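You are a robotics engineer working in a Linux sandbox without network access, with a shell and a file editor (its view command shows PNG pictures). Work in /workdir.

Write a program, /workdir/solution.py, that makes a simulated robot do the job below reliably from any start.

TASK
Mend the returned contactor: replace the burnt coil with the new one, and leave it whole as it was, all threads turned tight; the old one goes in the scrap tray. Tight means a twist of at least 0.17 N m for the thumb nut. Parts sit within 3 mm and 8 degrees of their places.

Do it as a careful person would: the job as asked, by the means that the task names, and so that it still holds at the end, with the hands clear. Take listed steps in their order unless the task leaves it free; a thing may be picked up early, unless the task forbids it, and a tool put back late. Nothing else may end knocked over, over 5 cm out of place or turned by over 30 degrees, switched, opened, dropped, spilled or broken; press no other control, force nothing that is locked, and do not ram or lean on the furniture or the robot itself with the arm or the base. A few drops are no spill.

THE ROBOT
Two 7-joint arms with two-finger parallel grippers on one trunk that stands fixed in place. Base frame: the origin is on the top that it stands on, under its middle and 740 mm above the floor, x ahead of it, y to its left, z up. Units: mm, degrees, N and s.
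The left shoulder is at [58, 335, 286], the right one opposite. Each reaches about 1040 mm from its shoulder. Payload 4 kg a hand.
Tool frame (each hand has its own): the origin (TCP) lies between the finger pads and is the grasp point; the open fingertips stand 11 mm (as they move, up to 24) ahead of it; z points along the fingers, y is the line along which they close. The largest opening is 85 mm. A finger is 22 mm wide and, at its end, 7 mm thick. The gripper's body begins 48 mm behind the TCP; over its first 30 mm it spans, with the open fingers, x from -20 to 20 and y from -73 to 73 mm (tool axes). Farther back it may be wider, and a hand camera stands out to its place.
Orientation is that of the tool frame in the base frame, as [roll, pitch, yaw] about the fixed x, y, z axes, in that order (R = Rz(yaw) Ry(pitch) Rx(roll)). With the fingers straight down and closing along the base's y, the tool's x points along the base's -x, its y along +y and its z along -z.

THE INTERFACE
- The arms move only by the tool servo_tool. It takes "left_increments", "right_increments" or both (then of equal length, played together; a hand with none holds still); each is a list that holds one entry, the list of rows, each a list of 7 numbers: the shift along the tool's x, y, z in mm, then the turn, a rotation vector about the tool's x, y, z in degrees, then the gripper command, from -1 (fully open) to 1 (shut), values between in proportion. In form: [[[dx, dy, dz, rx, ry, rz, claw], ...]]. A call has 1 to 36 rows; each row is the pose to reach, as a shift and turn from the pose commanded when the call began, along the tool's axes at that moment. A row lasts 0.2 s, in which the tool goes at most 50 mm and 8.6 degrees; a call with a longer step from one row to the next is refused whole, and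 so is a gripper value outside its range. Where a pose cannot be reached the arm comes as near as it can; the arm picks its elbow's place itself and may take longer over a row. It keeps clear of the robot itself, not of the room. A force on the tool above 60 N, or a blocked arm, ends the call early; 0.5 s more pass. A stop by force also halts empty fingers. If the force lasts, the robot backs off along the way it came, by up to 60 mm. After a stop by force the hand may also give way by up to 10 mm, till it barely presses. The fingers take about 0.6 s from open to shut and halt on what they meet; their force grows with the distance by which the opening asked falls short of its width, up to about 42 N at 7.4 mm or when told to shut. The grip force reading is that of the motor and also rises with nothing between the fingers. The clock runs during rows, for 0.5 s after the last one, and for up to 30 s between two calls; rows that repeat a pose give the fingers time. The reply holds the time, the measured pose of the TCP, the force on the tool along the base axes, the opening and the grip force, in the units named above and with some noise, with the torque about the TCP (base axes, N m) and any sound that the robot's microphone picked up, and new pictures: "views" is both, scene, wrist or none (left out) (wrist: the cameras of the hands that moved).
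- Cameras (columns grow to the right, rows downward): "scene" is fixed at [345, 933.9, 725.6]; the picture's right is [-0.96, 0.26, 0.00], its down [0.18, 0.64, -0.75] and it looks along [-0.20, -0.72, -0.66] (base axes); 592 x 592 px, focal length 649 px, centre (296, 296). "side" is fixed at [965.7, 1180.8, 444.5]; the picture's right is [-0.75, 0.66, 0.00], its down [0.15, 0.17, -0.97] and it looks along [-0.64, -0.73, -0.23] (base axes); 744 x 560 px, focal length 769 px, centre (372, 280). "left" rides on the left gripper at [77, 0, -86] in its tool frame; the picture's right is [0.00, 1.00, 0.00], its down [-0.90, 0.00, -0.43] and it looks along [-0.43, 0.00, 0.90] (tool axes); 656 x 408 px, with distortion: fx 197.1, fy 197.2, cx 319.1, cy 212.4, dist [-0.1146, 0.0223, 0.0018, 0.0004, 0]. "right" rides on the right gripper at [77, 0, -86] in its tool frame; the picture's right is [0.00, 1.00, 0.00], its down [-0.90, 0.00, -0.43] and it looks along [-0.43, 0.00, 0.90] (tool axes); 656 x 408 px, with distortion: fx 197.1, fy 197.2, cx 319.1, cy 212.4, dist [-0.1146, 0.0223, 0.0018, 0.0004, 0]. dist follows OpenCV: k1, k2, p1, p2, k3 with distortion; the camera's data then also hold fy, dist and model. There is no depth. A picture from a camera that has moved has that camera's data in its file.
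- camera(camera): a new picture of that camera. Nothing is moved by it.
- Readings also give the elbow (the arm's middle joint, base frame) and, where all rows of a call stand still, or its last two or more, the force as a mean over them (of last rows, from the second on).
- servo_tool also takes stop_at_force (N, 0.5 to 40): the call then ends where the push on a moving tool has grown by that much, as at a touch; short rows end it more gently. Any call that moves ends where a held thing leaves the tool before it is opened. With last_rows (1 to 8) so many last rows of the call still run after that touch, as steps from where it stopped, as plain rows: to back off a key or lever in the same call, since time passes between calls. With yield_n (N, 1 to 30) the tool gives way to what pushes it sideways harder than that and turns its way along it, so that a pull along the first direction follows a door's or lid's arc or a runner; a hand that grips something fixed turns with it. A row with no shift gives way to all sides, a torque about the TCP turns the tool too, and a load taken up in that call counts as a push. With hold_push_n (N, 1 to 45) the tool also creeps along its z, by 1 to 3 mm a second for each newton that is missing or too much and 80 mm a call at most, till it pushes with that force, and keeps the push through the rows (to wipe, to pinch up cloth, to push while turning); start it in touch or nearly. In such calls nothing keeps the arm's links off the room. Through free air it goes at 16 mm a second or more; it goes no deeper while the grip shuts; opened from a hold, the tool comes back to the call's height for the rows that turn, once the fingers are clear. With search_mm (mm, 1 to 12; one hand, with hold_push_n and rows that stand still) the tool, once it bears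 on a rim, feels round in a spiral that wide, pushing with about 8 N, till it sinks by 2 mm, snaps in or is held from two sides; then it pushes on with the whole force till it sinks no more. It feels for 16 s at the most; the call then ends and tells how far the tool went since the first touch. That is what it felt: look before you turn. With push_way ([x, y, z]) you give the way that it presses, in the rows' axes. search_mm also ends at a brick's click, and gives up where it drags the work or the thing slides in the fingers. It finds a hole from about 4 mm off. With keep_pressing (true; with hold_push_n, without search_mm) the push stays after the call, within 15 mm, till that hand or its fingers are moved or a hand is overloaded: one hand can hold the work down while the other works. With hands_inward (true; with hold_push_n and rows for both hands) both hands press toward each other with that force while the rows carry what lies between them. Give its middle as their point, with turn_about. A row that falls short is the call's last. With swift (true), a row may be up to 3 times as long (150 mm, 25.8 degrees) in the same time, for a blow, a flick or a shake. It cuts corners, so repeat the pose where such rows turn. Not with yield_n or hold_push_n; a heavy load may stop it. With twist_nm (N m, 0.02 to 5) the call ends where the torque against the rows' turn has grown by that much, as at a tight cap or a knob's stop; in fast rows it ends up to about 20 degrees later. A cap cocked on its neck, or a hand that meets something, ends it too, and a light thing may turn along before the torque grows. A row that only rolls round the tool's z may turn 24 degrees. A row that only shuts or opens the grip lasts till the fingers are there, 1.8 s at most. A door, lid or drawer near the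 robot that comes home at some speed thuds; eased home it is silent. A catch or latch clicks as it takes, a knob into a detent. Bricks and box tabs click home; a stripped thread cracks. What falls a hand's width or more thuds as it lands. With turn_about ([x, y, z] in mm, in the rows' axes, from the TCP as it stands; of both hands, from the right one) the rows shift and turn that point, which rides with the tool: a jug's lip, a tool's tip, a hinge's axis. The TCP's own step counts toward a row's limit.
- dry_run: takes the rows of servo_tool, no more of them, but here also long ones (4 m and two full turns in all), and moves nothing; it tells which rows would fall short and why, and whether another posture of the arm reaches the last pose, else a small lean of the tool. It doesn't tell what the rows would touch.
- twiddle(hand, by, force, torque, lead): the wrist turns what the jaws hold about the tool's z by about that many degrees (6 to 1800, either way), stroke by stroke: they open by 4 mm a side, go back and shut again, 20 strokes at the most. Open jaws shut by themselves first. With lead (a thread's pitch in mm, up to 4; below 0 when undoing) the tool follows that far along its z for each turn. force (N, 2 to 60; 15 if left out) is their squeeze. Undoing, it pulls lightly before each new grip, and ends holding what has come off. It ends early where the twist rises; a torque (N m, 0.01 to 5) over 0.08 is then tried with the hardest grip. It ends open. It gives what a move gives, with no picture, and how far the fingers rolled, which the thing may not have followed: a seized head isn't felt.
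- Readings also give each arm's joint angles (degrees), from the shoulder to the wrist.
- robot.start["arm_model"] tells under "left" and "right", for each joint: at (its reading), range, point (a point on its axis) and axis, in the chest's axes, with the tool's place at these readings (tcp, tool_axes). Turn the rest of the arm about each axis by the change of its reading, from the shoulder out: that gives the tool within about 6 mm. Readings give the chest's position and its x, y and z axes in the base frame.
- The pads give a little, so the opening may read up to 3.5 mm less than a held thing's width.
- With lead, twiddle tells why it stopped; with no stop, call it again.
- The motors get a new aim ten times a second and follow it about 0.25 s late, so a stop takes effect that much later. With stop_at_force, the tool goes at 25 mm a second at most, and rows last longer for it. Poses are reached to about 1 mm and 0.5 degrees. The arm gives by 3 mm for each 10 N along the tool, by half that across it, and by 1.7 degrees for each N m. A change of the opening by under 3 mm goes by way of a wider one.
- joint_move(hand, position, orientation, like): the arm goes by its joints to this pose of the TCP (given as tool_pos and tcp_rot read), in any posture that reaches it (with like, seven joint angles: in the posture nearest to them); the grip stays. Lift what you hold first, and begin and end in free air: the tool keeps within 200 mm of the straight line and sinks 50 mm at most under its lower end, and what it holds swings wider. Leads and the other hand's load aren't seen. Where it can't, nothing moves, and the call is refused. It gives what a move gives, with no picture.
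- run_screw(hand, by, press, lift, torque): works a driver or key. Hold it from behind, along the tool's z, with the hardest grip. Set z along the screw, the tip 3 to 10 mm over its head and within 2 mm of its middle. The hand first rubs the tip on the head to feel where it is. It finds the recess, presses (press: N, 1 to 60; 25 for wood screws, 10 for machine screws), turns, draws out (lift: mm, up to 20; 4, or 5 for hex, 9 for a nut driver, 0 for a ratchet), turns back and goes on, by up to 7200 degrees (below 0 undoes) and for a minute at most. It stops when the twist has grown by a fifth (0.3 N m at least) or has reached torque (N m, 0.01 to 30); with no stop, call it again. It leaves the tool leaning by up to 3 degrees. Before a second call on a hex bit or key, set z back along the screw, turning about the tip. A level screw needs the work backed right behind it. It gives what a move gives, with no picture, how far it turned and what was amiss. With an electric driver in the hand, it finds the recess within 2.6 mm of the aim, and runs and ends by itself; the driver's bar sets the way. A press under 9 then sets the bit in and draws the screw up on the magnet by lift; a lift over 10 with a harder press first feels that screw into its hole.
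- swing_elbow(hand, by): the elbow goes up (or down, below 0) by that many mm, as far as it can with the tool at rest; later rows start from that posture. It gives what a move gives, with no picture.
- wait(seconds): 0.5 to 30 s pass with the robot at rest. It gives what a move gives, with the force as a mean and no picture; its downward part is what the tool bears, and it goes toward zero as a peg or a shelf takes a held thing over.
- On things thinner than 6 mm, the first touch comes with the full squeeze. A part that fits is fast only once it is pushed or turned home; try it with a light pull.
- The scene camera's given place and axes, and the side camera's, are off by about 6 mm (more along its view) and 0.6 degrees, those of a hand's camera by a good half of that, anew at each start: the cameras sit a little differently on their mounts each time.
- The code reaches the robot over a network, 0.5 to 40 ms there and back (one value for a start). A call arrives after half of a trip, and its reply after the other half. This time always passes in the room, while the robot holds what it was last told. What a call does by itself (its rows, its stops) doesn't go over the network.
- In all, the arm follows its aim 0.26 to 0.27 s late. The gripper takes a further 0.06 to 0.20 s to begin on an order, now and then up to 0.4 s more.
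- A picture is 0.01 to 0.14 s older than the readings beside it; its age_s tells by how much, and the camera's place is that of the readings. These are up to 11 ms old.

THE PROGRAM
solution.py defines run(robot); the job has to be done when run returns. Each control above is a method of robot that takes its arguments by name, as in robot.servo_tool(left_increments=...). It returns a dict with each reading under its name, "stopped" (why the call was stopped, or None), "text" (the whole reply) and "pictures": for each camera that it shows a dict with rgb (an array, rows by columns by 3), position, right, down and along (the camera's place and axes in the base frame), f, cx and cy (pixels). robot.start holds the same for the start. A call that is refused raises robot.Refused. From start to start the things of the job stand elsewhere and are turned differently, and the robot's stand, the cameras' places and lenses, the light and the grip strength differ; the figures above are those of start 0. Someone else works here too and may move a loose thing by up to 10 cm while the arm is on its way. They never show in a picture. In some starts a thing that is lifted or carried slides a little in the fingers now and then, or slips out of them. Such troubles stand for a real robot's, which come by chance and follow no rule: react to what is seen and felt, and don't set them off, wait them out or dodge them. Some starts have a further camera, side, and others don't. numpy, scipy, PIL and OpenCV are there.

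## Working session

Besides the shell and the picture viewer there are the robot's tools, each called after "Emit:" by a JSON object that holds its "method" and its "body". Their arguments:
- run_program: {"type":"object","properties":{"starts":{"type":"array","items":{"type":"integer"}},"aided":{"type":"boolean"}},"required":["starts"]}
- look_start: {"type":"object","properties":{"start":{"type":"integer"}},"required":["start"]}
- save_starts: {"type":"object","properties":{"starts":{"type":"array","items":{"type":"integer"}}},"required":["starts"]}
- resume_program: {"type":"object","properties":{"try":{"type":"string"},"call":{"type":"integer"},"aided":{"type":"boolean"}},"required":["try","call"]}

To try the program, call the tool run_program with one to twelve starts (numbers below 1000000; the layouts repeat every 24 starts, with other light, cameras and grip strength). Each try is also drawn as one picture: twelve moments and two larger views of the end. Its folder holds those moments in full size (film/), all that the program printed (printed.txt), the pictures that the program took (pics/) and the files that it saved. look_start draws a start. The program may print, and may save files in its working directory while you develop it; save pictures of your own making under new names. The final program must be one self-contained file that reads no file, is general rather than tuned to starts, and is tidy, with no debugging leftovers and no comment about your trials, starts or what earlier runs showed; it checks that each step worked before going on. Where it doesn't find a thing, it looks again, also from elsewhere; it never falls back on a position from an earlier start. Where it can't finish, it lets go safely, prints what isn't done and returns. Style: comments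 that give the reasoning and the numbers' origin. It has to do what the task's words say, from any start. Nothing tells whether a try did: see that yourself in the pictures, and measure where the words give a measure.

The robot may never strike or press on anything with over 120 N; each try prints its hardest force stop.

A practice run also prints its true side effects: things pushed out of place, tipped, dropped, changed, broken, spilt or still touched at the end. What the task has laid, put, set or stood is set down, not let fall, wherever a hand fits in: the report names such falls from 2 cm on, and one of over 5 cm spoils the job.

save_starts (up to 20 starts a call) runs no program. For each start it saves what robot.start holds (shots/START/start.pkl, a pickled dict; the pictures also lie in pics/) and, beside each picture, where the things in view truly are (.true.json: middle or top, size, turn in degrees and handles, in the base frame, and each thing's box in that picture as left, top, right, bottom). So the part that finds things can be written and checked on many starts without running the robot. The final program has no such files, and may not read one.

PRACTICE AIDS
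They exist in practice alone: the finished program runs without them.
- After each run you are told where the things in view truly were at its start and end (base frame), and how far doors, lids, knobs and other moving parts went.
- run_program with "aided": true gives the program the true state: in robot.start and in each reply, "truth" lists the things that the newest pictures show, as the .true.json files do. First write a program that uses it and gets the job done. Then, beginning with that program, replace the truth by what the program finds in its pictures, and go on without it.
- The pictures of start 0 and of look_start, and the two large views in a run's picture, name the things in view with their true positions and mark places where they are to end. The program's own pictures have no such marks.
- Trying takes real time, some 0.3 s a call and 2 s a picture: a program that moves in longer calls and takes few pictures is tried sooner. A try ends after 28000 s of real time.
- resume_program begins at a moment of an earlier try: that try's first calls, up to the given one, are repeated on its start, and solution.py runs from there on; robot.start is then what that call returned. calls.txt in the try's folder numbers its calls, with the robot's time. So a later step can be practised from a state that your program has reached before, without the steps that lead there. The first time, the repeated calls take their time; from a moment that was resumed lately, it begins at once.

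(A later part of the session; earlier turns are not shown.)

Emit:
{"method": "run_program", "body": {"starts": [54,6,174,198,222,246,270,294,318,342,366,390], "aided": true}}

```text
start 54: the program crashed; ended at 272 s after 100 calls; force stops 0; side effects: rw head is still touched; picture: runs/015_start54/film.png
truly, at the start (base frame, mm): new coil middle [525.0, 639.0, 25.0], turned 106.0 degrees; contact head middle [364.0, 378.0, 79.0], turned -135.0 degrees; thumb nut middle [388.0, 402.0, 110.0], turned -135.0 degrees; thumb nut middle [340.0, 354.0, 110.0], turned -135.0 degrees; burnt coil middle [363.0, 379.0, 42.0], turned -135.0 degrees; scrap tray top [104.0, 146.0, 4.0], turned -148.0 degrees; magnet housing middle [364.0, 378.0, 62.0], turned -135.0 degrees; repair jig middle [364.0, 378.0, 9.0], turned -135.0 degrees; coil change leaflet middle [612.0, 288.0, 133.0], turned -136.0 degrees; spare coil kit board middle [549.0, 608.0, 4.0], turned -168.0 degrees; yellow box middle [138.0, -74.0, 8.0], turned -134.0 degrees
truly, at the end (base frame, mm): new coil middle [525.0, 639.0, 25.0], turned 106.0 degrees; sprung armature middle [366.0, 377.0, 70.0], turned -135.0 degrees; contact head middle [450.0, 402.0, 387.0], turned 180.0 degrees; thumb nut middle [355.0, 543.0, 9.0], turned 66.0 degrees; thumb nut middle [313.0, 501.0, 9.0], turned -11.0 degrees; burnt coil middle [364.0, 379.0, 42.0], turned -135.0 degrees; scrap tray top [104.0, 146.0, 4.0], turned -148.0 degrees; coil change leaflet middle [612.0, 288.0, 133.0], turned -136.0 degrees; magnet housing middle [365.0, 378.0, 62.0], turned -135.0 degrees; repair jig middle [364.0, 378.0, 9.0], turned -135.0 degrees; yellow box middle [138.0, -74.0, 8.0], turned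 -134.0 degrees
399.0, 666.4] [0.1, -36.8, -179.9] F [0.2, 0.3, -2.7] T [0.01, 0.0, -0.03] w 55.8 44.0 q [-27  43 -32  90  18 -89  11]  
go t 250.0 p [739.4, 398.8, 674.9] [70.3, -38.1, 102.7] F [0.5, 1.3, -0.3] T [0.0, 0.03, 0.0] w 55.8 43.3 q [-52  21 -58  96   2 -33 -34]  
go t 253.2 p [740.3, 398.9, 687.7] [119.9, 0.2, 90.1] F [0.1, -0.1, -1.8] T [0.0, 0.02, 0.04] w 55.8 43.2 q [ -5  20  10  38 -16  62 -78]  
go t 257.2 p [741.0, 399.2, 675.5] [70.3, 38.3, 77.5] F [-0.1, -1.0, -1.8] T [0.0, 0.04, -0.04] w 55.8 44.0 q [  -4   12    8   97 -162   36   30]  
go t 259.9 p [741.3, 398.7, 686.9] [-179.5, 60.3, -179.3] F [0.5, 0.3, -1.7] T [0.01, 0.01, -0.02] w 55.8 44.0 q [ -26   24  -38   38 -162  -62   -1]  
go t 262.2 p [739.2, 398.6, 676.4] [-1.0, 79.7, -0.8] F [-0.6, 0.5, -2.5] T [0.01, 0.01, 0.01] w 55.8 43.3 q [ -36   13  -32   93 -167   24   -6]  
go t 265.7 p [741.3, 399.0, 687.0] [119.8, 0.3, 90.2] F [0.0, -0.1, -1.4] T [-0.03, 0.01, 0.02] w 55.8 43.6 q [ -34   35  -88   37 -116  -72   76]  
go t 268.8 p [741.2, 398.8, 686.9] [179.0, -60.1, 1.0] F [-0.1, -0.3, -1.4] T [0.04, 0.04, -0.02] w 55.8 43.7 q [ -34   37  -94   37 -109  -74  165]  
go t 271.8 p [450.7, 402.0, 401.9] [180.0, -0.4, 0.2] F [0.2, -0.1, -1.9] T [-0.03, -0.03, -0.03] w 55.8 43.8 q [ -57   40 -101   75 -138 -108  148]  
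Traceback (most recent call last):
  File "solution.py", line 71, in run
    L.go(W(0,0,165),step=6);shot('headheld');show('head');L.go(HP+[0,0,165]);L.go(HP+[0,0,44]);touch(25);L.grip(85);HP[2]=L.pose()[0][2]
                                             ~~~~^^^^^^^^
  File "solution.py", line 47, in show
    L.go([450,400,400],down(0)); L.call('joint_move',hand='left',position=[450,400,400],orientation=[180,0,0],like=[-20,15,0,90,0,75,0]); L.go(p0,R0)
                                 ~~~~~~^^^^^^^^^^^^^^^^^^^^^^^^^^^^^^^^^^^^^^^^^^^^^^^^^^^^^^^^^^^^^^^^^^^^^^^^^^^^^^^^^^^^^^^^^^^^^^^^^
  File "/workdir/devlib.py", line 46, in call
    s.rd=getattr(s.r,name)(**kw); s.sync(); s.show(name); return s.rd
         ~~~~~~~~~~~~~~~~~^^^^^^
Refused: it found no way there; nothing moved

start 6: the program ran to its end; ended at 254 s after 92 calls; force stops 0; side effects: none; picture: runs/015_start6/film.png
truly, at the start (base frame, mm): new coil middle [525.0, 639.0, 25.0], turned 106.0 degrees; contact head middle [364.0, 378.0, 79.0], turned -135.0 degrees; thumb nut middle [388.0, 402.0, 110.0], turned -135.0 degrees; thumb nut middle [340.0, 354.0, 110.0], turned -135.0 degrees; burnt coil middle [363.0, 379.0, 42.0], turned -135.0 degrees; scrap tray top [104.0, 146.0, 4.0], turned -148.0 degrees; magnet housing middle [364.0, 378.0, 62.0], turned -135.0 degrees; repair jig middle [364.0, 378.0, 9.0], turned -135.0 degrees; spare coil kit board middle [549.0, 608.0, 4.0], turned -168.0 degrees; coil change leaflet middle [612.0, 288.0, 133.0], turned -136.0 degrees; yellow box middle [138.0, -74.0, 8.0], turned -134.0 degrees; scrap tray middle [104.0, 146.0, 15.0], turned -148.0 degrees
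truly, at the end (base frame, mm): new coil middle [525.0, 639.0, 25.0], turned 106.0 degrees; sprung armature middle [432.0, 509.0, 21.0], turned -135.0 degrees; contact head middle [507.0, 450.0, 23.0], turned -135.0 degrees; thumb nut middle [355.0, 546.0, 9.0], turned -2.0 degrees; thumb nut middle [312.0, 502.0, 9.0], turned -7.0 degrees; burnt coil middle [308.0, 251.0, 17.0], turned -135.0 degrees; scrap tray top [104.0, 146.0, 4.0], turned -148.0 degrees; magnet housing middle [364.0, 378.0, 62.0], turned -136.0 degrees; repair jig middle [364.0, 378.0, 9.0], turned -136.0 degrees; coil change leaflet middle [612.0, 288.0, 133.0], turned -136.0 degrees; spare coil kit board middle [549.0, 608.0, 4.0], turned -168.0 degrees; scrap tray middle [104.0, 146.0, 15.0], turned -148.0 degrees; yellow box middle [138.0, -74.0, 8.0], turned -134.0 degrees
[-28  30 -25 130  30  25 -66]  
grip t 230.5 p [364.4, 379.2, 57.3] [-180.0, 0.1, 44.9] F [0.9, -0.6, 0.3] T [0.0, 0.01, -0.01] w 44.6 17.1 q [-28  30 -25 130  30  25 -66]  
      burnt coil [364.0, 379.0, 42.0] [36.0, 45.0, 33.0] -135.0 1 [25.0, 58.0]
go t 233.9 p [363.9, 379.8, 94.3] [-180.0, 0.1, 44.9] F [-0.3, 0.1, 0.5] T [-0.01, -0.01, -0.01] w 44.6 17.6 q [-34  25 -32 128  25  32 -61]  
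go t 236.1 p [364.4, 378.9, 160.0] [-180.0, 0.1, 44.9] F [0.0, 0.2, -1.1] T [0.01, -0.03, 0.01] w 44.6 17.0 q [-41  17 -38 123  14  45 -51]  
go t 237.7 p [308.0, 250.4, 160.1] [-180.0, 0.1, 44.9] F [0.2, 0.1, -0.8] T [-0.02, -0.01, 0.0] w 44.6 17.0 q [-23  11 -45 130  12  43 -76]  
go t 239.0 p [308.6, 252.9, 41.4] [-180.0, 0.1, 44.9] F [0.4, -0.2, -0.8] T [0.0, -0.01, 0.01] w 44.6 16.6 q [   2   30  -20  140   38   15 -101]  
touch t 240.9 p [307.7, 251.7, 36.7] [-180.0, 0.1, 44.9] F [-0.5, 0.8, 1.8] T [-0.04, -0.03, -0.02] w 44.6 16.5 q [   4   30  -18  140   39   14 -102] stopped in row 7 (left hand): the force on the tool changed by as much 
grip t 242.1 p [307.7, 251.7, 36.7] [-180.0, 0.2, 44.9] F [-0.3, -0.3, -0.1] T [0.03, -0.01, 0.0] w 65.2 0.1 q [   4   30  -18  140   39   14 -102]  
go t 243.6 p [309.1, 250.6, 159.5] [179.9, -0.1, 44.9] F [-0.2, -0.9, -0.9] T [0.01, 0.03, 0.01] w 65.2 0.0 q [-21  11 -44 130  11  42 -75]  
go t 245.3 p [364.2, 376.9, 158.3] [179.9, 0.0, 45.0] F [-0.9, -0.7, 0.3] T [0.02, 0.0, 0.01] w 65.2 0.0 q [-40  17 -38 123  14  45 -52]  
go t 249.2 p [364.5, 378.7, 124.9] [-179.8, 0.0, 135.1] F [-0.5, 0.2, 0.4] T [0.0, -0.02, 0.0] w 73.6 34.5 q [ -20   18  -13  126    6   36 -133]  
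go t 250.9 p [364.5, 378.4, 124.6] [-179.9, 0.0, 105.5] F [1.1, 0.6, 0.1] T [0.0, 0.01, -0.02] w 62.9 0.1 q [ -27   19  -22  126   11   37 -108] stopped in row 6 (left hand): the held thing left the tool; the comman 
DROP None
      new coil [525.0, 639.0, 25.0] [36.0, 45.0, 33.0] 106.0 0 [8.0, 41.0]
      sprung armature [432.0, 509.0, 21.0] [52.0, 46.0, 42.0] -135.0 0 [0.0, 42.0]
      contact head [507.0, 450.0, 23.0] [88.0, 56.0, 46.0] -135.0 0 [0.0, 46.0]
      thumb nut [355.0, 546.0, 9.0] [25.0, 25.0, 17.0] -2.0 0 [0.0, 17.0]
      thumb nut [312.0, 502.0, 9.0] [25.0, 25.0, 17.0] -7.0 0 [0.0, 17.0]
      burnt coil [308.0, 251.0, 17.0] [36.0, 45.0, 33.0] -135.0 0 [0.0, 33.0]
      coil change leaflet [612.0, 288.0, 133.0] [420.0, 193.0, 265.0] -136.0 0 [0.0, 265.0]
      spare coil kit board [549.0, 608.0, 4.0] [120.0, 130.0, 8.0] -168.0 0 [0.0, 8.0]

start 174: the program ran to its end; ended at 231 s after 78 calls; force stops 0; side effects: none; picture: runs/015_start174/film.png
truly, at the start (base frame, mm): new coil middle [525.0, 639.0, 25.0], turned 106.0 degrees; contact head middle [364.0, 378.0, 79.0], turned -135.0 degrees; thumb nut middle [388.0, 402.0, 110.0], turned -135.0 degrees; thumb nut middle [340.0, 354.0, 110.0], turned -135.0 degrees; burnt coil middle [363.0, 379.0, 42.0], turned -135.0 degrees; scrap tray top [104.0, 146.0, 4.0], turned -148.0 degrees; spare coil kit board middle [549.0, 608.0, 4.0], turned -168.0 degrees; magnet housing middle [364.0, 378.0, 62.0], turned -135.0 degrees; repair jig middle [364.0, 378.0, 9.0], turned -135.0 degrees; coil change leaflet middle [612.0, 288.0, 133.0], turned -136.0 degrees; yellow box middle [138.0, -74.0, 8.0], turned -134.0 degrees; scrap tray middle [104.0, 146.0, 15.0], turned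 -148.0 degrees
truly, at the end (base frame, mm): new coil middle [525.0, 639.0, 25.0], turned 106.0 degrees; sprung armature middle [353.0, 612.0, 18.0], turned 48.0 degrees; contact head middle [506.0, 450.0, 23.0], turned -135.0 degrees; thumb nut middle [354.0, 544.0, 9.0], turned -13.0 degrees; thumb nut middle [312.0, 502.0, 9.0], turned -21.0 degrees; burnt coil middle [363.0, 380.0, 42.0], turned -135.0 degrees; scrap tray top [104.0, 146.0, 4.0], turned -148.0 degrees; spare coil kit board middle [549.0, 608.0, 4.0], turned -168.0 degrees; magnet housing middle [364.0, 379.0, 62.0], turned -135.0 degrees; repair jig middle [364.0, 378.0, 9.0], turned -135.0 degrees; yellow box middle [138.0, -74.0, 8.0], turned -134.0 degrees; coil change leaflet middle [612.0, 288.0, 133.0], turned -136.0 degrees; scrap tray middle [104.0, 146.0, 15.0], turned -148.0 degrees
[179.9, -0.1, 44.8] F [-0.4, -0.4, -0.2] T [0.03, 0.02, 0.0] w 85.2 0.1 q [-32  45 -26 102  29  39 -55]  
go t 209.4 p [507.2, 449.3, 165.6] [179.9, -0.2, 44.8] F [-0.2, 0.6, 0.1] T [0.01, 0.05, -0.01] w 85.2 0.0 q [-37  33 -33  95  21  58 -48]  
go t 211.0 p [365.3, 378.4, 149.1] [179.9, -0.2, 44.9] F [-0.7, 1.0, -1.1] T [-0.02, 0.01, 0.01] w 65.0 0.1 q [-40  18 -38 124  16  43 -53]  
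go t 212.8 p [365.2, 377.2, 87.8] [179.9, -0.1, 44.8] F [-0.2, -1.0, -0.9] T [-0.01, 0.01, 0.0] w 65.0 0.1 q [-32  26 -30 129  25  31 -62]  
grip t 214.4 p [365.7, 377.7, 88.7] [179.8, -0.2, 44.8] F [0.2, 0.4, 0.1] T [-0.03, 0.02, -0.03] w 45.6 18.4 q [-32  26 -30 129  25  31 -62]  
      sprung armature [365.0, 377.0, 70.0] [52.0, 46.0, 42.0] -135.0 1 [49.0, 92.0]
go t 216.4 p [364.5, 377.8, 104.4] [179.8, -0.2, 44.8] F [-0.5, 0.6, -2.0] T [0.03, -0.03, -0.02] w 45.6 18.2 q [-34  23 -32 128  22  34 -59]  
go t 218.6 p [363.8, 378.4, 169.7] [179.8, -0.2, 44.8] F [-0.5, -0.1, -1.6] T [0.03, 0.0, -0.01] w 45.6 18.4 q [-42  15 -40 122  13  47 -50]  
go t 221.2 p [431.7, 509.2, 169.0] [-179.8, -0.2, 44.9] F [1.1, -0.7, 0.4] T [0.01, -0.03, 0.02] w 42.0 0.0 q [-50  27 -34 104  19  54 -37] stopped in row 5 (left hand): the held thing left the tool; the comman {'heard': 'thud'}
DROP thud
      new coil [525.0, 639.0, 25.0] [36.0, 45.0, 33.0] 106.0 0 [8.0, 41.0]
      sprung armature [353.0, 612.0, 18.0] [52.0, 46.0, 42.0] 48.0 64 [-12.0, 48.0]
      contact head [506.0, 450.0, 23.0] [88.0, 56.0, 46.0] -135.0 0 [0.0, 46.0]
      thumb nut [354.0, 544.0, 9.0] [25.0, 25.0, 17.0] -13.0 0 [0.0, 17.0]
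      thumb nut [312.0, 502.0, 9.0] [25.0, 25.0, 17.0] -21.0 0 [0.0, 17.0]
      burnt coil [363.0, 380.0, 42.0] [36.0, 45.0, 33.0] -135.0 0 [25.0, 58.0]
      spare coil kit board [549.0, 608.0, 4.0] [120.0, 130.0, 8.0] -168.0 0 [0.0, 8.0]
      coil change leaflet [612.0, 288.0, 133.0] [420.0, 193.0, 265.0] -136.0 0 [0.0, 265.0]
go t 224.8 p [431.4, 509.1, 170.2] [-179.7, -0.2, 44.9] F [0.4, -0.5, 0.1] T [0.05, -0.01, 0.01] w 85.1 0.1 q [-50  27 -34 104  19  54 -37]  
go t 226.6 p [351.4, 612.1, 171.4] [-179.8, -0.2, 44.9] F [-0.3, 0.3, -0.5] T [-0.01, 0.03, -0.01] w 85.1 0.1 q [-67  26 -32 105  17  54 -18]  
go t 227.7 p [351.3, 610.9, 109.3] [-179.7, -0.2, 44.9] F [-0.6, 0.1, -0.1] T [-0.01, -0.04, 0.03] w 85.1 0.1 q [-65  32 -29 110  22  44 -22]  
go t 231.0 p [352.2, 612.6, 108.6] [179.9, 0.1, 135.0] F [-0.5, -0.3, 0.7] T [0.0, 0.03, 0.04] w 85.1 0.1 q [-47  29  -4 111   3  41 -93]

start 198: the program ran to its end; ended at 249 s after 89 calls; force stops 0; side effects: rw burnt was dropped, not set down; burnt coil was let fall 5 cm into its place; picture: runs/015_start198/film.png
truly, at the start (base frame, mm): new coil middle [525.0, 639.0, 25.0], turned 106.0 degrees; contact head middle [364.0, 378.0, 79.0], turned -135.0 degrees; thumb nut middle [388.0, 402.0, 110.0], turned -135.0 degrees; thumb nut middle [340.0, 354.0, 110.0], turned -135.0 degrees; burnt coil middle [363.0, 379.0, 42.0], turned -135.0 degrees; scrap tray top [104.0, 146.0, 4.0], turned -148.0 degrees; spare coil kit board middle [549.0, 608.0, 4.0], turned -168.0 degrees; magnet housing middle [364.0, 378.0, 62.0], turned -135.0 degrees; repair jig middle [364.0, 378.0, 9.0], turned -135.0 degrees; coil change leaflet middle [612.0, 288.0, 133.0], turned -136.0 degrees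; yellow box middle [138.0, -74.0, 8.0], turned -134.0 degrees; scrap tray middle [104.0, 146.0, 15.0], turned -148.0 degrees
truly, at the end (base frame, mm): new coil middle [525.0, 639.0, 25.0], turned 106.0 degrees; sprung armature middle [432.0, 509.0, 21.0], turned -135.0 degrees; contact head middle [506.0, 450.0, 23.0], turned -135.0 degrees; thumb nut middle [353.0, 544.0, 9.0], turned 67.0 degrees; thumb nut middle [312.0, 503.0, 9.0], turned 23.0 degrees; burnt coil middle [294.0, 456.0, 18.0], turned -10.0 degrees; scrap tray top [104.0, 146.0, 4.0], turned -148.0 degrees; magnet housing middle [364.0, 379.0, 62.0], turned -135.0 degrees; repair jig middle [364.0, 378.0, 9.0], turned -135.0 degrees; spare coil kit board middle [549.0, 608.0, 4.0], turned -168.0 degrees; coil change leaflet middle [612.0, 288.0, 133.0], turned -136.0 degrees; scrap tray middle [104.0, 146.0, 15.0], turned -148.0 degrees; yellow box middle [138.0, -74.0, 8.0], turned -134.0 degrees
, 0.1] T [0.02, 0.02, 0.02] w 46.0 21.5 q [-44  40 -26 112  30  35 -47] stopped in row 9 (left hand): the force on the tool changed by as much 
grip t 227.6 p [431.5, 508.7, 42.9] [179.9, -0.1, 45.0] F [1.1, 0.0, 0.2] T [-0.03, 0.02, -0.03] w 65.3 0.1 q [-44  40 -26 112  30  34 -47]  
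go t 229.2 p [429.6, 506.9, 172.3] [180.0, -0.2, 44.9] F [-0.7, 0.1, 0.7] T [0.0, 0.0, -0.01] w 65.3 0.1 q [-51  27 -36 104  19  54 -38]  
go t 230.7 p [359.0, 377.2, 140.8] [180.0, -0.2, 44.9] F [0.0, 0.3, -0.2] T [-0.01, -0.01, 0.02] w 65.3 0.0 q [-41  19 -39 126  18  41 -55]  
go t 232.7 p [362.1, 379.8, 57.6] [180.0, -0.1, 45.0] F [-0.1, -0.4, 0.2] T [0.0, 0.0, -0.02] w 65.3 0.1 q [-29  30 -25 131  31  25 -67]  
grip t 234.2 p [362.2, 379.7, 57.8] [180.0, -0.1, 45.0] F [0.2, -0.1, -0.6] T [-0.01, -0.02, 0.05] w 44.7 25.6 q [-29  30 -25 131  31  24 -67]  
      burnt coil [363.0, 381.0, 42.0] [36.0, 45.0, 33.0] -135.0 0 [25.0, 58.0]
go t 237.6 p [363.5, 379.6, 94.0] [180.0, -0.1, 44.9] F [0.4, 0.0, -1.0] T [0.0, 0.02, 0.01] w 44.7 26.0 q [-35  25 -33 128  26  32 -63]  
go t 239.5 p [362.7, 378.9, 149.3] [179.7, 0.2, 44.9] F [0.6, 1.3, -0.8] T [-0.01, 0.0, -0.01] w 41.2 0.1 q [-42  18 -39 124  16  43 -53] stopped in row 8 (left hand): the held thing left the tool; the comman 
DROP None
      new coil [525.0, 639.0, 25.0] [36.0, 45.0, 33.0] 106.0 0 [8.0, 41.0]
      sprung armature [432.0, 509.0, 21.0] [52.0, 46.0, 42.0] -135.0 0 [0.0, 42.0]
      contact head [506.0, 450.0, 23.0] [88.0, 56.0, 46.0] -135.0 0 [0.0, 46.0]
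      thumb nut [353.0, 544.0, 9.0] [25.0, 25.0, 17.0] 67.0 0 [0.0, 17.0]
      thumb nut [312.0, 503.0, 9.0] [25.0, 25.0, 17.0] 23.0 0 [0.0, 17.0]
      burnt coil [294.0, 456.0, 18.0] [36.0, 45.0, 33.0] -10.0 90 [0.0, 36.0]
      coil change leaflet [612.0, 288.0, 133.0] [420.0, 193.0, 265.0] -136.0 0 [0.0, 265.0]
      spare coil kit board [549.0, 608.0, 4.0] [120.0, 130.0, 8.0] -168.0 0 [0.0, 8.0]
go t 243.5 p [364.1, 379.9, 171.0] [179.8, 0.1, 44.9] F [0.4, 0.1, -0.2] T [-0.01, 0.01, 0.04] w 84.8 0.2 q [-44  15 -41 122  13  47 -50]  
go t 244.8 p [294.1, 455.3, 170.8] [179.7, 0.1, 44.9] F [-0.8, 0.1, 0.2] T [0.01, 0.0, -0.01] w 84.8 0.0 q [-62   9 -37 128   7  45 -25]  
go t 246.0 p [293.6, 456.9, 108.6] [-180.0, 0.0, 45.0] F [-0.5, -0.7, 0.1] T [-0.04, 0.02, 0.02] w 84.8 0.0 q [-56  19 -33 134  20  31 -38]  
go t 249.1 p [293.9, 456.6, 108.6] [179.6, 0.2, 135.3] F [0.1, -0.3, -0.3] T [0.01, 0.0, 0.01] w 84.8 0.1 q [ -36   16   -8  135    4   29 -112]

start 222: the program ran to its end; ended at 247 s after 86 calls; force stops 0; side effects: rw lower is still touched; picture: runs/015_start222/film.png
truly, at the start (base frame, mm): new coil middle [525.0, 639.0, 25.0], turned 106.0 degrees; contact head middle [364.0, 378.0, 79.0], turned -135.0 degrees; thumb nut middle [388.0, 402.0, 110.0], turned -135.0 degrees; thumb nut middle [340.0, 354.0, 110.0], turned -135.0 degrees; burnt coil middle [363.0, 379.0, 42.0], turned -135.0 degrees; scrap tray top [104.0, 146.0, 4.0], turned -148.0 degrees; magnet housing middle [364.0, 378.0, 62.0], turned -135.0 degrees; repair jig middle [364.0, 378.0, 9.0], turned -135.0 degrees; coil change leaflet middle [612.0, 288.0, 133.0], turned -136.0 degrees; spare coil kit board middle [549.0, 608.0, 4.0], turned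 -168.0 degrees; yellow box middle [138.0, -74.0, 8.0], turned -134.0 degrees; scrap tray middle [104.0, 146.0, 15.0], turned -148.0 degrees
truly, at the end (base frame, mm): new coil middle [525.0, 639.0, 25.0], turned 106.0 degrees; sprung armature middle [432.0, 509.0, 21.0], turned -135.0 degrees; contact head middle [507.0, 449.0, 23.0], turned -135.0 degrees; thumb nut middle [353.0, 544.0, 9.0], turned -4.0 degrees; thumb nut middle [311.0, 503.0, 9.0], turned -13.0 degrees; burnt coil middle [308.0, 251.0, 17.0], turned -135.0 degrees; scrap tray top [104.0, 146.0, 4.0], turned -148.0 degrees; magnet housing middle [364.0, 378.0, 62.0], turned -134.0 degrees; repair jig middle [364.0, 378.0, 9.0], turned -135.0 degrees; coil change leaflet middle [612.0, 288.0, 133.0], turned -136.0 degrees; spare coil kit board middle [549.0, 608.0, 4.0], turned -168.0 degrees; scrap tray middle [104.0, 146.0, 15.0], turned -148.0 degrees; yellow box middle [138.0, -74.0, 8.0], turned -134.0 degrees
and): the force on the tool changed by as muc 
grip t 220.7 p [430.6, 509.1, 40.3] [180.0, -0.1, 44.9] F [0.1, -0.2, 1.2] T [-0.01, -0.02, -0.02] w 65.1 0.0 q [-41  40 -22 112  26  33 -43]  
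go t 222.2 p [431.6, 509.4, 171.3] [180.0, -0.1, 44.9] F [-0.6, -0.8, 0.0] T [0.0, -0.02, -0.01] w 65.1 0.0 q [-47  26 -29 104  15  54 -34]  
go t 223.8 p [363.7, 379.6, 141.0] [180.0, -0.1, 44.9] F [1.0, 0.5, 0.5] T [0.0, -0.02, -0.02] w 65.1 0.0 q [-35  18 -32 125  14  41 -51]  
go t 225.8 p [363.2, 379.2, 58.5] [180.0, 0.0, 44.9] F [0.5, -0.3, 0.8] T [0.01, -0.02, 0.01] w 65.1 0.1 q [-26  29 -22 131  27  24 -63]  
grip t 227.4 p [363.6, 379.2, 58.7] [180.0, 0.0, 44.9] F [-0.3, 0.4, 0.2] T [-0.01, -0.01, 0.0] w 44.8 16.6 q [-26  29 -22 131  27  24 -63]  
      burnt coil [364.0, 380.0, 42.0] [36.0, 45.0, 33.0] -135.0 0 [25.0, 58.0]
go t 230.8 p [363.3, 379.5, 94.3] [180.0, 0.0, 44.9] F [0.4, -0.4, -0.4] T [0.0, 0.01, -0.04] w 44.8 17.1 q [-31  24 -28 128  21  32 -58]  
go t 233.0 p [363.3, 378.7, 159.1] [180.0, 0.0, 44.9] F [-0.1, -0.1, -0.7] T [0.01, 0.0, 0.0] w 44.8 17.2 q [-37  16 -33 123  12  44 -49]  
go t 234.5 p [309.4, 251.5, 162.2] [180.0, 0.0, 44.9] F [0.4, 0.2, -1.0] T [0.02, -0.01, -0.01] w 44.8 17.2 q [-19  10 -41 130  10  43 -73]  
go t 235.9 p [305.6, 250.5, 42.4] [180.0, 0.0, 44.9] F [0.6, 0.3, -1.3] T [-0.02, 0.0, -0.06] w 44.8 17.2 q [  4  29 -18 140  35  15 -99]  
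touch t 238.4 p [307.4, 251.3, 33.8] [180.0, 0.0, 44.9] F [-0.8, -0.2, -0.7] T [0.0, -0.03, -0.01] w 44.8 17.8 q [   6   30  -15  140   37   12 -100] stopped in row 10 (left hand): the force on the tool changed by as muc 
grip t 239.7 p [308.1, 250.5, 33.5] [180.0, 0.0, 44.9] F [0.1, 0.1, 0.7] T [0.0, 0.01, -0.01] w 65.1 0.0 q [   6   30  -15  140   37   12 -100]  
go t 241.3 p [309.0, 252.8, 162.3] [179.9, -0.1, 44.9] F [0.6, -1.0, -0.4] T [-0.03, -0.02, 0.0] w 65.1 0.0 q [-19  10 -40 130   9  43 -73]  
go t 243.0 p [362.8, 379.9, 159.8] [180.0, 0.0, 45.0] F [-0.1, 0.4, 0.2] T [-0.05, 0.05, -0.01] w 65.1 0.0 q [-38  16 -34 123  12  45 -49]  
SHORT t 246.7 p [366.4, 378.1, 130.9] [179.9, 0.1, 134.8] F [-0.1, -0.8, 16.0] T [-0.04, 0.1, -0.07] w 66.4 4.9 q [ -18   17  -11  126    5   38 -131]  
.5
right_grip_force: 0.1
right_joint angles: [49.9, 25.2, -0.1, 74.4, 0.0, 80.3, 129.9]
right_elbow: [181.2, -194.9, 666.9]
left joints allow a turn about the tool's z of: [360.0, -110.0]
chest position: [0.1, -0.1, 285.7]
chest axes: [[1.0, 0.0, 0.0002], [0.0, 1.0, 0.0002], [-0.0002, -0.0002, 1.0]]

start 246: the program ran to its end; ended at 187 s after 50 calls; force stops 0; side effects: none; picture: runs/015_start246/film.png
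truly, at the start (base frame, mm): new coil middle [525.0, 639.0, 25.0], turned 106.0 degrees; contact head middle [364.0, 378.0, 79.0], turned -135.0 degrees; thumb nut middle [388.0, 402.0, 110.0], turned -135.0 degrees; thumb nut middle [340.0, 354.0, 110.0], turned -135.0 degrees; burnt coil middle [363.0, 379.0, 42.0], turned -135.0 degrees; scrap tray top [104.0, 146.0, 4.0], turned -148.0 degrees; magnet housing middle [364.0, 378.0, 62.0], turned -135.0 degrees; spare coil kit board middle [549.0, 608.0, 4.0], turned -168.0 degrees; repair jig middle [364.0, 378.0, 9.0], turned -135.0 degrees; coil change leaflet middle [612.0, 288.0, 133.0], turned -136.0 degrees; yellow box middle [138.0, -74.0, 8.0], turned -134.0 degrees; scrap tray middle [104.0, 146.0, 15.0], turned -148.0 degrees
truly, at the end (base frame, mm): new coil middle [525.0, 639.0, 25.0], turned 106.0 degrees; contact head middle [365.0, 379.0, 79.0], turned -135.0 degrees; thumb nut middle [106.0, 374.0, 11.0], turned -65.0 degrees; thumb nut middle [311.0, 502.0, 9.0], turned -23.0 degrees; burnt coil middle [364.0, 380.0, 42.0], turned -135.0 degrees; scrap tray top [104.0, 146.0, 4.0], turned -148.0 degrees; magnet housing middle [365.0, 378.0, 62.0], turned -135.0 degrees; repair jig middle [364.0, 378.0, 9.0], turned -135.0 degrees; scrap tray middle [104.0, 146.0, 15.0], turned -148.0 degrees; yellow box middle [138.0, -74.0, 8.0], turned -134.0 degrees; coil change leaflet middle [612.0, 288.0, 133.0], turned -136.0 degrees
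-179.9, 0.0, -75.1] F [0.4, 0.1, 0.1] T [0.02, -0.03, 0.01] w 34.5 0.1 q [-58  35 -64 120  41  51  44]  
rows t 162.7 p [388.7, 402.8, 132.8] [180.0, 0.0, -74.9] F [0.3, 0.4, -0.2] T [-0.03, 0.04, -0.03] w 33.7 0.0 q [-58  35 -64 120  41  51  44]  
rows t 169.3 p [387.9, 402.7, 132.2] [-179.9, 0.1, -75.1] F [0.0, -0.5, 0.6] T [-0.02, 0.03, -0.02] w 34.0 0.0 q [-58  35 -64 120  41  51  44]  
grip t 170.4 p [387.9, 402.7, 132.2] [180.0, 0.1, -75.1] F [0.0, 0.0, 0.1] T [0.01, 0.0, 0.01] w 23.3 8.9 q [-58  35 -64 120  41  51  44]  
go t 174.0 p [388.4, 402.3, 132.8] [179.8, 0.2, 35.0] F [-0.8, -1.4, 0.4] T [-0.01, 0.04, 0.0] w 23.3 9.0 q [-38  23 -33 120  18  42 -41]  
go t 177.1 p [388.4, 402.2, 139.3] [179.9, 0.2, 34.9] F [-0.4, -0.3, -1.0] T [0.02, 0.01, -0.02] w 23.3 8.8 q [-39  22 -33 120  17  43 -40]  
go t 178.3 p [388.1, 402.0, 164.4] [-179.8, -0.2, 44.8] F [-0.5, 0.4, 0.0] T [0.01, 0.03, 0.0] w 23.3 8.8 q [-38  18 -32 118  13  47 -46]  
go t 180.3 p [353.7, 546.5, 165.3] [-180.0, 0.0, 45.0] F [0.0, 0.4, -0.1] T [0.01, -0.01, 0.03] w 21.0 0.1 q [-59  21 -29 113  13  49 -22] stopped in row 5 (left hand): the held thing left the tool; the comman {'heard': 'thud'}
DROP thud
      new coil [525.0, 639.0, 25.0] [36.0, 45.0, 33.0] 106.0 0 [8.0, 41.0]
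      contact head [365.0, 379.0, 79.0] [88.0, 56.0, 46.0] -135.0 0 [56.0, 102.0]
      thumb nut [106.0, 374.0, 11.0] [25.0, 25.0, 17.0] -65.0 52 [-7.0, 29.0]
      thumb nut [311.0, 502.0, 9.0] [25.0, 25.0, 17.0] -23.0 0 [0.0, 17.0]
      burnt coil [364.0, 380.0, 42.0] [36.0, 45.0, 33.0] -135.0 0 [25.0, 58.0]
      spare coil kit board [549.0, 608.0, 4.0] [120.0, 130.0, 8.0] -168.0 0 [0.0, 8.0]
      coil change leaflet [612.0, 288.0, 133.0] [420.0, 193.0, 265.0] -136.0 0 [0.0, 265.0]
go t 184.0 p [353.5, 546.2, 169.9] [-180.0, 0.0, 45.0] F [0.3, -0.4, -0.5] T [0.01, -0.03, 0.0] w 85.3 0.1 q [-59  20 -29 113  13  50 -22]  
SHORT t 186.8 p [168.0, 414.8, 170.8] [-180.0, 0.0, 44.9] F [0.3, 0.8, -0.5] T [0.02, 0.0, 0.01] w 85.3 0.0 q [-90 -16 -37 145 -13  49  18]  {'left hand out of reach, approached as far as the arm can': 'row 7 (row 7: joint 4 at its end (1 is at the shoulder); short by 36.0 mm and 0.0 degrees)'}
_grip_width: 85.4
right_grip_force: 0.1
right_joint angles: [46.9, 21.4, -0.1, 76.4, 0.0, 82.3, 133.0]
right_elbow: [164.3, -224.8, 679.5]
left joints allow a turn about the tool's z of: [130.0, -120.0]
chest position: [0.0, 0.1, 285.9]
chest axes: [[1.0, 0.0, 0.0], [0.0, 1.0, 0.0], [0.0, 0.0, 1.0]]

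start 270: the program ran to its end; ended at 250 s after 92 calls; force stops 0; side effects: none; picture: runs/015_start270/film.png
truly, at the start (base frame, mm): new coil middle [525.0, 639.0, 25.0], turned 106.0 degrees; contact head middle [364.0, 378.0, 79.0], turned -135.0 degrees; thumb nut middle [388.0, 402.0, 110.0], turned -135.0 degrees; thumb nut middle [340.0, 354.0, 110.0], turned -135.0 degrees; burnt coil middle [363.0, 379.0, 42.0], turned -135.0 degrees; scrap tray top [104.0, 146.0, 4.0], turned -148.0 degrees; spare coil kit board middle [549.0, 608.0, 4.0], turned -168.0 degrees; magnet housing middle [364.0, 378.0, 62.0], turned -135.0 degrees; coil change leaflet middle [612.0, 288.0, 133.0], turned -136.0 degrees; repair jig middle [364.0, 378.0, 9.0], turned -135.0 degrees; yellow box middle [138.0, -74.0, 8.0], turned -134.0 degrees; scrap tray middle [104.0, 146.0, 15.0], turned -148.0 degrees
truly, at the end (base frame, mm): new coil middle [525.0, 639.0, 25.0], turned 106.0 degrees; sprung armature middle [433.0, 511.0, 21.0], turned -135.0 degrees; contact head middle [507.0, 450.0, 23.0], turned -135.0 degrees; thumb nut middle [353.0, 546.0, 9.0], turned -22.0 degrees; thumb nut middle [311.0, 502.0, 9.0], turned -21.0 degrees; burnt coil middle [308.0, 252.0, 17.0], turned -135.0 degrees; scrap tray top [104.0, 146.0, 4.0], turned -148.0 degrees; magnet housing middle [364.0, 379.0, 62.0], turned -135.0 degrees; repair jig middle [364.0, 378.0, 9.0], turned -135.0 degrees; coil change leaflet middle [612.0, 288.0, 133.0], turned -136.0 degrees; spare coil kit board middle [549.0, 608.0, 4.0], turned -168.0 degrees; scrap tray middle [104.0, 146.0, 15.0], turned -148.0 degrees; yellow box middle [138.0, -74.0, 8.0], turned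 -134.0 degrees
] w 65.2 0.1 q [-28  30 -24 131  29  24 -65]  
grip t 227.2 p [363.0, 378.9, 57.9] [179.9, 0.0, 44.9] F [0.0, 0.5, 1.0] T [-0.02, -0.01, 0.02] w 44.7 17.8 q [-28  30 -24 131  29  24 -65]  
      burnt coil [364.0, 379.0, 42.0] [36.0, 45.0, 33.0] -135.0 0 [25.0, 58.0]
go t 230.6 p [363.2, 379.9, 95.0] [179.9, 0.0, 44.9] F [0.2, -0.3, -0.7] T [0.01, 0.03, 0.0] w 44.7 17.1 q [-33  25 -30 128  23  32 -59]  
go t 232.7 p [363.7, 378.4, 161.4] [179.9, 0.0, 44.9] F [0.5, 0.7, -0.9] T [0.01, 0.04, 0.02] w 44.7 18.1 q [-41  16 -38 123  14  45 -51]  
go t 234.2 p [306.8, 250.9, 161.6] [179.9, 0.1, 44.8] F [0.3, 0.3, -0.7] T [-0.03, 0.03, 0.01] w 44.7 17.4 q [-21  10 -43 130  10  43 -74]  
go t 235.7 p [308.4, 251.0, 42.8] [179.9, 0.1, 44.9] F [0.2, 0.0, -0.9] T [0.0, 0.03, -0.01] w 44.7 17.6 q [   2   29  -20  140   38   16 -101]  
touch t 238.6 p [308.0, 251.6, 32.9] [179.9, 0.1, 44.9] F [-0.2, 0.0, 1.2] T [-0.01, 0.03, 0.02] w 44.7 17.5 q [   5   31  -16  140   40   13 -103] stopped in row 12 (left hand): the force on the tool changed by as muc 
grip t 239.7 p [308.0, 251.6, 32.9] [179.9, 0.1, 44.9] F [0.4, -0.1, 0.2] T [0.02, -0.01, 0.0] w 65.5 0.1 q [   5   31  -16  140   40   13 -103]  
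go t 241.2 p [308.7, 250.6, 160.2] [179.9, 0.0, 44.9] F [0.3, -0.4, 0.1] T [0.0, 0.01, 0.01] w 65.5 0.1 q [-22  11 -44 130  11  42 -75]  
go t 242.8 p [365.6, 377.7, 159.7] [179.9, 0.1, 44.9] F [0.4, 0.5, 0.0] T [0.0, 0.02, 0.02] w 65.5 0.0 q [-40  17 -38 123  14  45 -51]  
go t 245.9 p [365.7, 378.9, 130.6] [179.7, 0.1, 134.9] F [-2.0, 0.3, 15.0] T [-0.02, 0.07, -0.23] w 66.8 5.3 q [ -20   17  -13  126    6   37 -133]  
go t 247.4 p [365.9, 382.1, 128.8] [179.3, -0.3, 109.9] F [0.1, -0.9, 0.0] T [-0.01, 0.01, 0.02] w 65.6 0.0 q [ -26   18  -20  126   11   37 -112] stopped in row 5 (left hand): the held thing left the tool; the comman 
DROP None
      new coil [525.0, 639.0, 25.0] [36.0, 45.0, 33.0] 106.0 0 [8.0, 41.0]
      sprung armature [433.0, 511.0, 21.0] [52.0, 46.0, 42.0] -135.0 0 [0.0, 42.0]
      contact head [507.0, 450.0, 23.0] [88.0, 56.0, 46.0] -135.0 0 [0.0, 46.0]
      thumb nut [353.0, 546.0, 9.0] [25.0, 25.0, 17.0] -22.0 0 [0.0, 17.0]
      thumb nut [311.0, 502.0, 9.0] [25.0, 25.0, 17.0] -21.0 0 [0.0, 17.0]
      burnt coil [308.0, 252.0, 17.0] [36.0, 45.0, 33.0] -135.0 0 [0.0, 33.0]
      coil change leaflet [612.0, 288.0, 133.0] [420.0, 193.0, 265.0] -136.0 0 [0.0, 265.0]
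      spare coil kit board [549.0, 608.0, 4.0] [120.0, 130.0, 8.0] -168.0 0 [0.0, 8.0]

start 294: the program ran to its end; ended at 248 s after 92 calls; force stops 0; side effects: none; picture: runs/015_start294/film.png
truly, at the start (base frame, mm): new coil middle [525.0, 639.0, 25.0], turned 106.0 degrees; contact head middle [364.0, 378.0, 79.0], turned -135.0 degrees; thumb nut middle [388.0, 402.0, 110.0], turned -135.0 degrees; thumb nut middle [340.0, 354.0, 110.0], turned -135.0 degrees; burnt coil middle [363.0, 379.0, 42.0], turned -135.0 degrees; scrap tray top [104.0, 146.0, 4.0], turned -148.0 degrees; spare coil kit board middle [549.0, 608.0, 4.0], turned -168.0 degrees; magnet housing middle [364.0, 378.0, 62.0], turned -135.0 degrees; repair jig middle [364.0, 378.0, 9.0], turned -135.0 degrees; yellow box middle [138.0, -74.0, 8.0], turned -134.0 degrees; coil change leaflet middle [612.0, 288.0, 133.0], turned -136.0 degrees; scrap tray middle [104.0, 146.0, 15.0], turned -148.0 degrees
truly, at the end (base frame, mm): new coil middle [525.0, 639.0, 25.0], turned 106.0 degrees; sprung armature middle [431.0, 509.0, 21.0], turned -135.0 degrees; contact head middle [507.0, 449.0, 23.0], turned -135.0 degrees; thumb nut middle [354.0, 544.0, 9.0], turned -11.0 degrees; thumb nut middle [311.0, 502.0, 9.0], turned -7.0 degrees; burnt coil middle [309.0, 252.0, 17.0], turned -135.0 degrees; scrap tray top [104.0, 146.0, 4.0], turned -148.0 degrees; magnet housing middle [364.0, 378.0, 62.0], turned -136.0 degrees; repair jig middle [364.0, 378.0, 9.0], turned -135.0 degrees; coil change leaflet middle [612.0, 288.0, 133.0], turned -136.0 degrees; spare coil kit board middle [549.0, 608.0, 4.0], turned -168.0 degrees; scrap tray middle [104.0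, 146.0, 15.0], turned -148.0 degrees; yellow box middle [138.0, -74.0, 8.0], turned -134.0 degrees
[-28  30 -25 131  30  24 -67]  
grip t 225.6 p [363.7, 378.1, 57.5] [179.9, -0.1, 45.1] F [-0.9, 0.6, -0.2] T [0.02, -0.01, -0.01] w 45.0 13.6 q [-28  30 -25 131  30  24 -67]  
      burnt coil [364.0, 379.0, 42.0] [36.0, 45.0, 33.0] -135.0 0 [25.0, 58.0]
go t 228.9 p [364.0, 379.6, 94.5] [179.9, -0.1, 45.1] F [-0.8, -1.4, -0.8] T [-0.02, -0.01, 0.02] w 45.0 14.0 q [-34  25 -31 128  24  32 -61]  
go t 231.0 p [364.3, 378.5, 159.8] [179.9, -0.1, 45.1] F [0.7, -0.3, -1.6] T [0.01, -0.01, 0.0] w 45.0 14.6 q [-42  17 -39 123  15  45 -52]  
go t 232.6 p [307.2, 252.1, 160.2] [179.9, -0.1, 45.1] F [0.0, -0.3, -0.5] T [0.01, 0.01, -0.01] w 45.0 13.8 q [-22  10 -44 130  11  42 -75]  
go t 233.9 p [307.4, 249.9, 42.1] [179.9, -0.1, 45.0] F [-1.1, -0.4, -1.0] T [0.0, 0.01, -0.01] w 45.0 13.8 q [   2   29  -20  140   40   16 -104]  
touch t 236.8 p [308.0, 251.6, 32.5] [179.9, -0.1, 45.1] F [0.2, -0.1, 0.5] T [0.0, 0.0, 0.01] w 45.0 13.9 q [   5   31  -16  140   42   13 -105] stopped in row 12 (left hand): the force on the tool changed by as muc 
grip t 237.9 p [308.0, 251.6, 32.4] [179.9, -0.1, 45.1] F [0.0, -0.1, 0.8] T [0.01, 0.01, 0.0] w 65.2 0.1 q [   5   31  -16  140   42   13 -105]  
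go t 239.4 p [307.1, 252.5, 160.3] [179.8, -0.1, 45.0] F [-0.4, 0.2, 1.2] T [0.02, 0.02, -0.04] w 65.2 0.1 q [-23  11 -45 130  11  42 -75]  
go t 240.9 p [364.2, 377.5, 158.3] [179.8, 0.0, 45.1] F [0.1, -0.2, -0.3] T [0.03, 0.01, 0.05] w 65.8 0.1 q [-42  17 -40 123  15  45 -53]  
go t 244.1 p [366.0, 378.4, 130.6] [179.9, 0.1, 134.8] F [0.1, -0.4, 14.3] T [-0.05, 0.06, -0.2] w 67.1 4.5 q [ -21   17  -14  126    7   38 -133]  
go t 245.6 p [365.2, 380.4, 128.5] [179.7, 0.0, 108.2] F [0.0, 0.6, 0.0] T [0.01, 0.01, -0.03] w 65.2 0.1 q [ -27   18  -22  126   11   37 -110] stopped in row 6 (left hand): the held thing left the tool; the comman 
DROP None
      new coil [525.0, 639.0, 25.0] [36.0, 45.0, 33.0] 106.0 0 [8.0, 41.0]
      sprung armature [431.0, 509.0, 21.0] [52.0, 46.0, 42.0] -135.0 0 [0.0, 42.0]
      contact head [507.0, 449.0, 23.0] [88.0, 56.0, 46.0] -135.0 0 [0.0, 46.0]
      thumb nut [354.0, 544.0, 9.0] [25.0, 25.0, 17.0] -11.0 0 [0.0, 17.0]
      thumb nut [311.0, 502.0, 9.0] [25.0, 25.0, 17.0] -7.0 0 [0.0, 17.0]
      burnt coil [309.0, 252.0, 17.0] [36.0, 45.0, 33.0] -135.0 0 [0.0, 33.0]
      coil change leaflet [612.0, 288.0, 133.0] [420.0, 193.0, 265.0] -136.0 0 [0.0, 265.0]
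      spare coil kit board [549.0, 608.0, 4.0] [120.0, 130.0, 8.0] -168.0 0 [0.0, 8.0]

start 318: the program ran to its end; ended at 214 s after 70 calls; force stops 0; side effects: none; picture: runs/015_start318/film.png
truly, at the start (base frame, mm): new coil middle [525.0, 639.0, 25.0], turned 106.0 degrees; contact head middle [364.0, 378.0, 79.0], turned -135.0 degrees; thumb nut middle [388.0, 402.0, 110.0], turned -135.0 degrees; thumb nut middle [340.0, 354.0, 110.0], turned -135.0 degrees; burnt coil middle [363.0, 379.0, 42.0], turned -135.0 degrees; scrap tray top [104.0, 146.0, 4.0], turned -148.0 degrees; magnet housing middle [364.0, 378.0, 62.0], turned -135.0 degrees; repair jig middle [364.0, 378.0, 9.0], turned -135.0 degrees; coil change leaflet middle [612.0, 288.0, 133.0], turned -136.0 degrees; spare coil kit board middle [549.0, 608.0, 4.0], turned -168.0 degrees; yellow box middle [138.0, -74.0, 8.0], turned -134.0 degrees; scrap tray middle [104.0, 146.0, 15.0], turned -148.0 degrees
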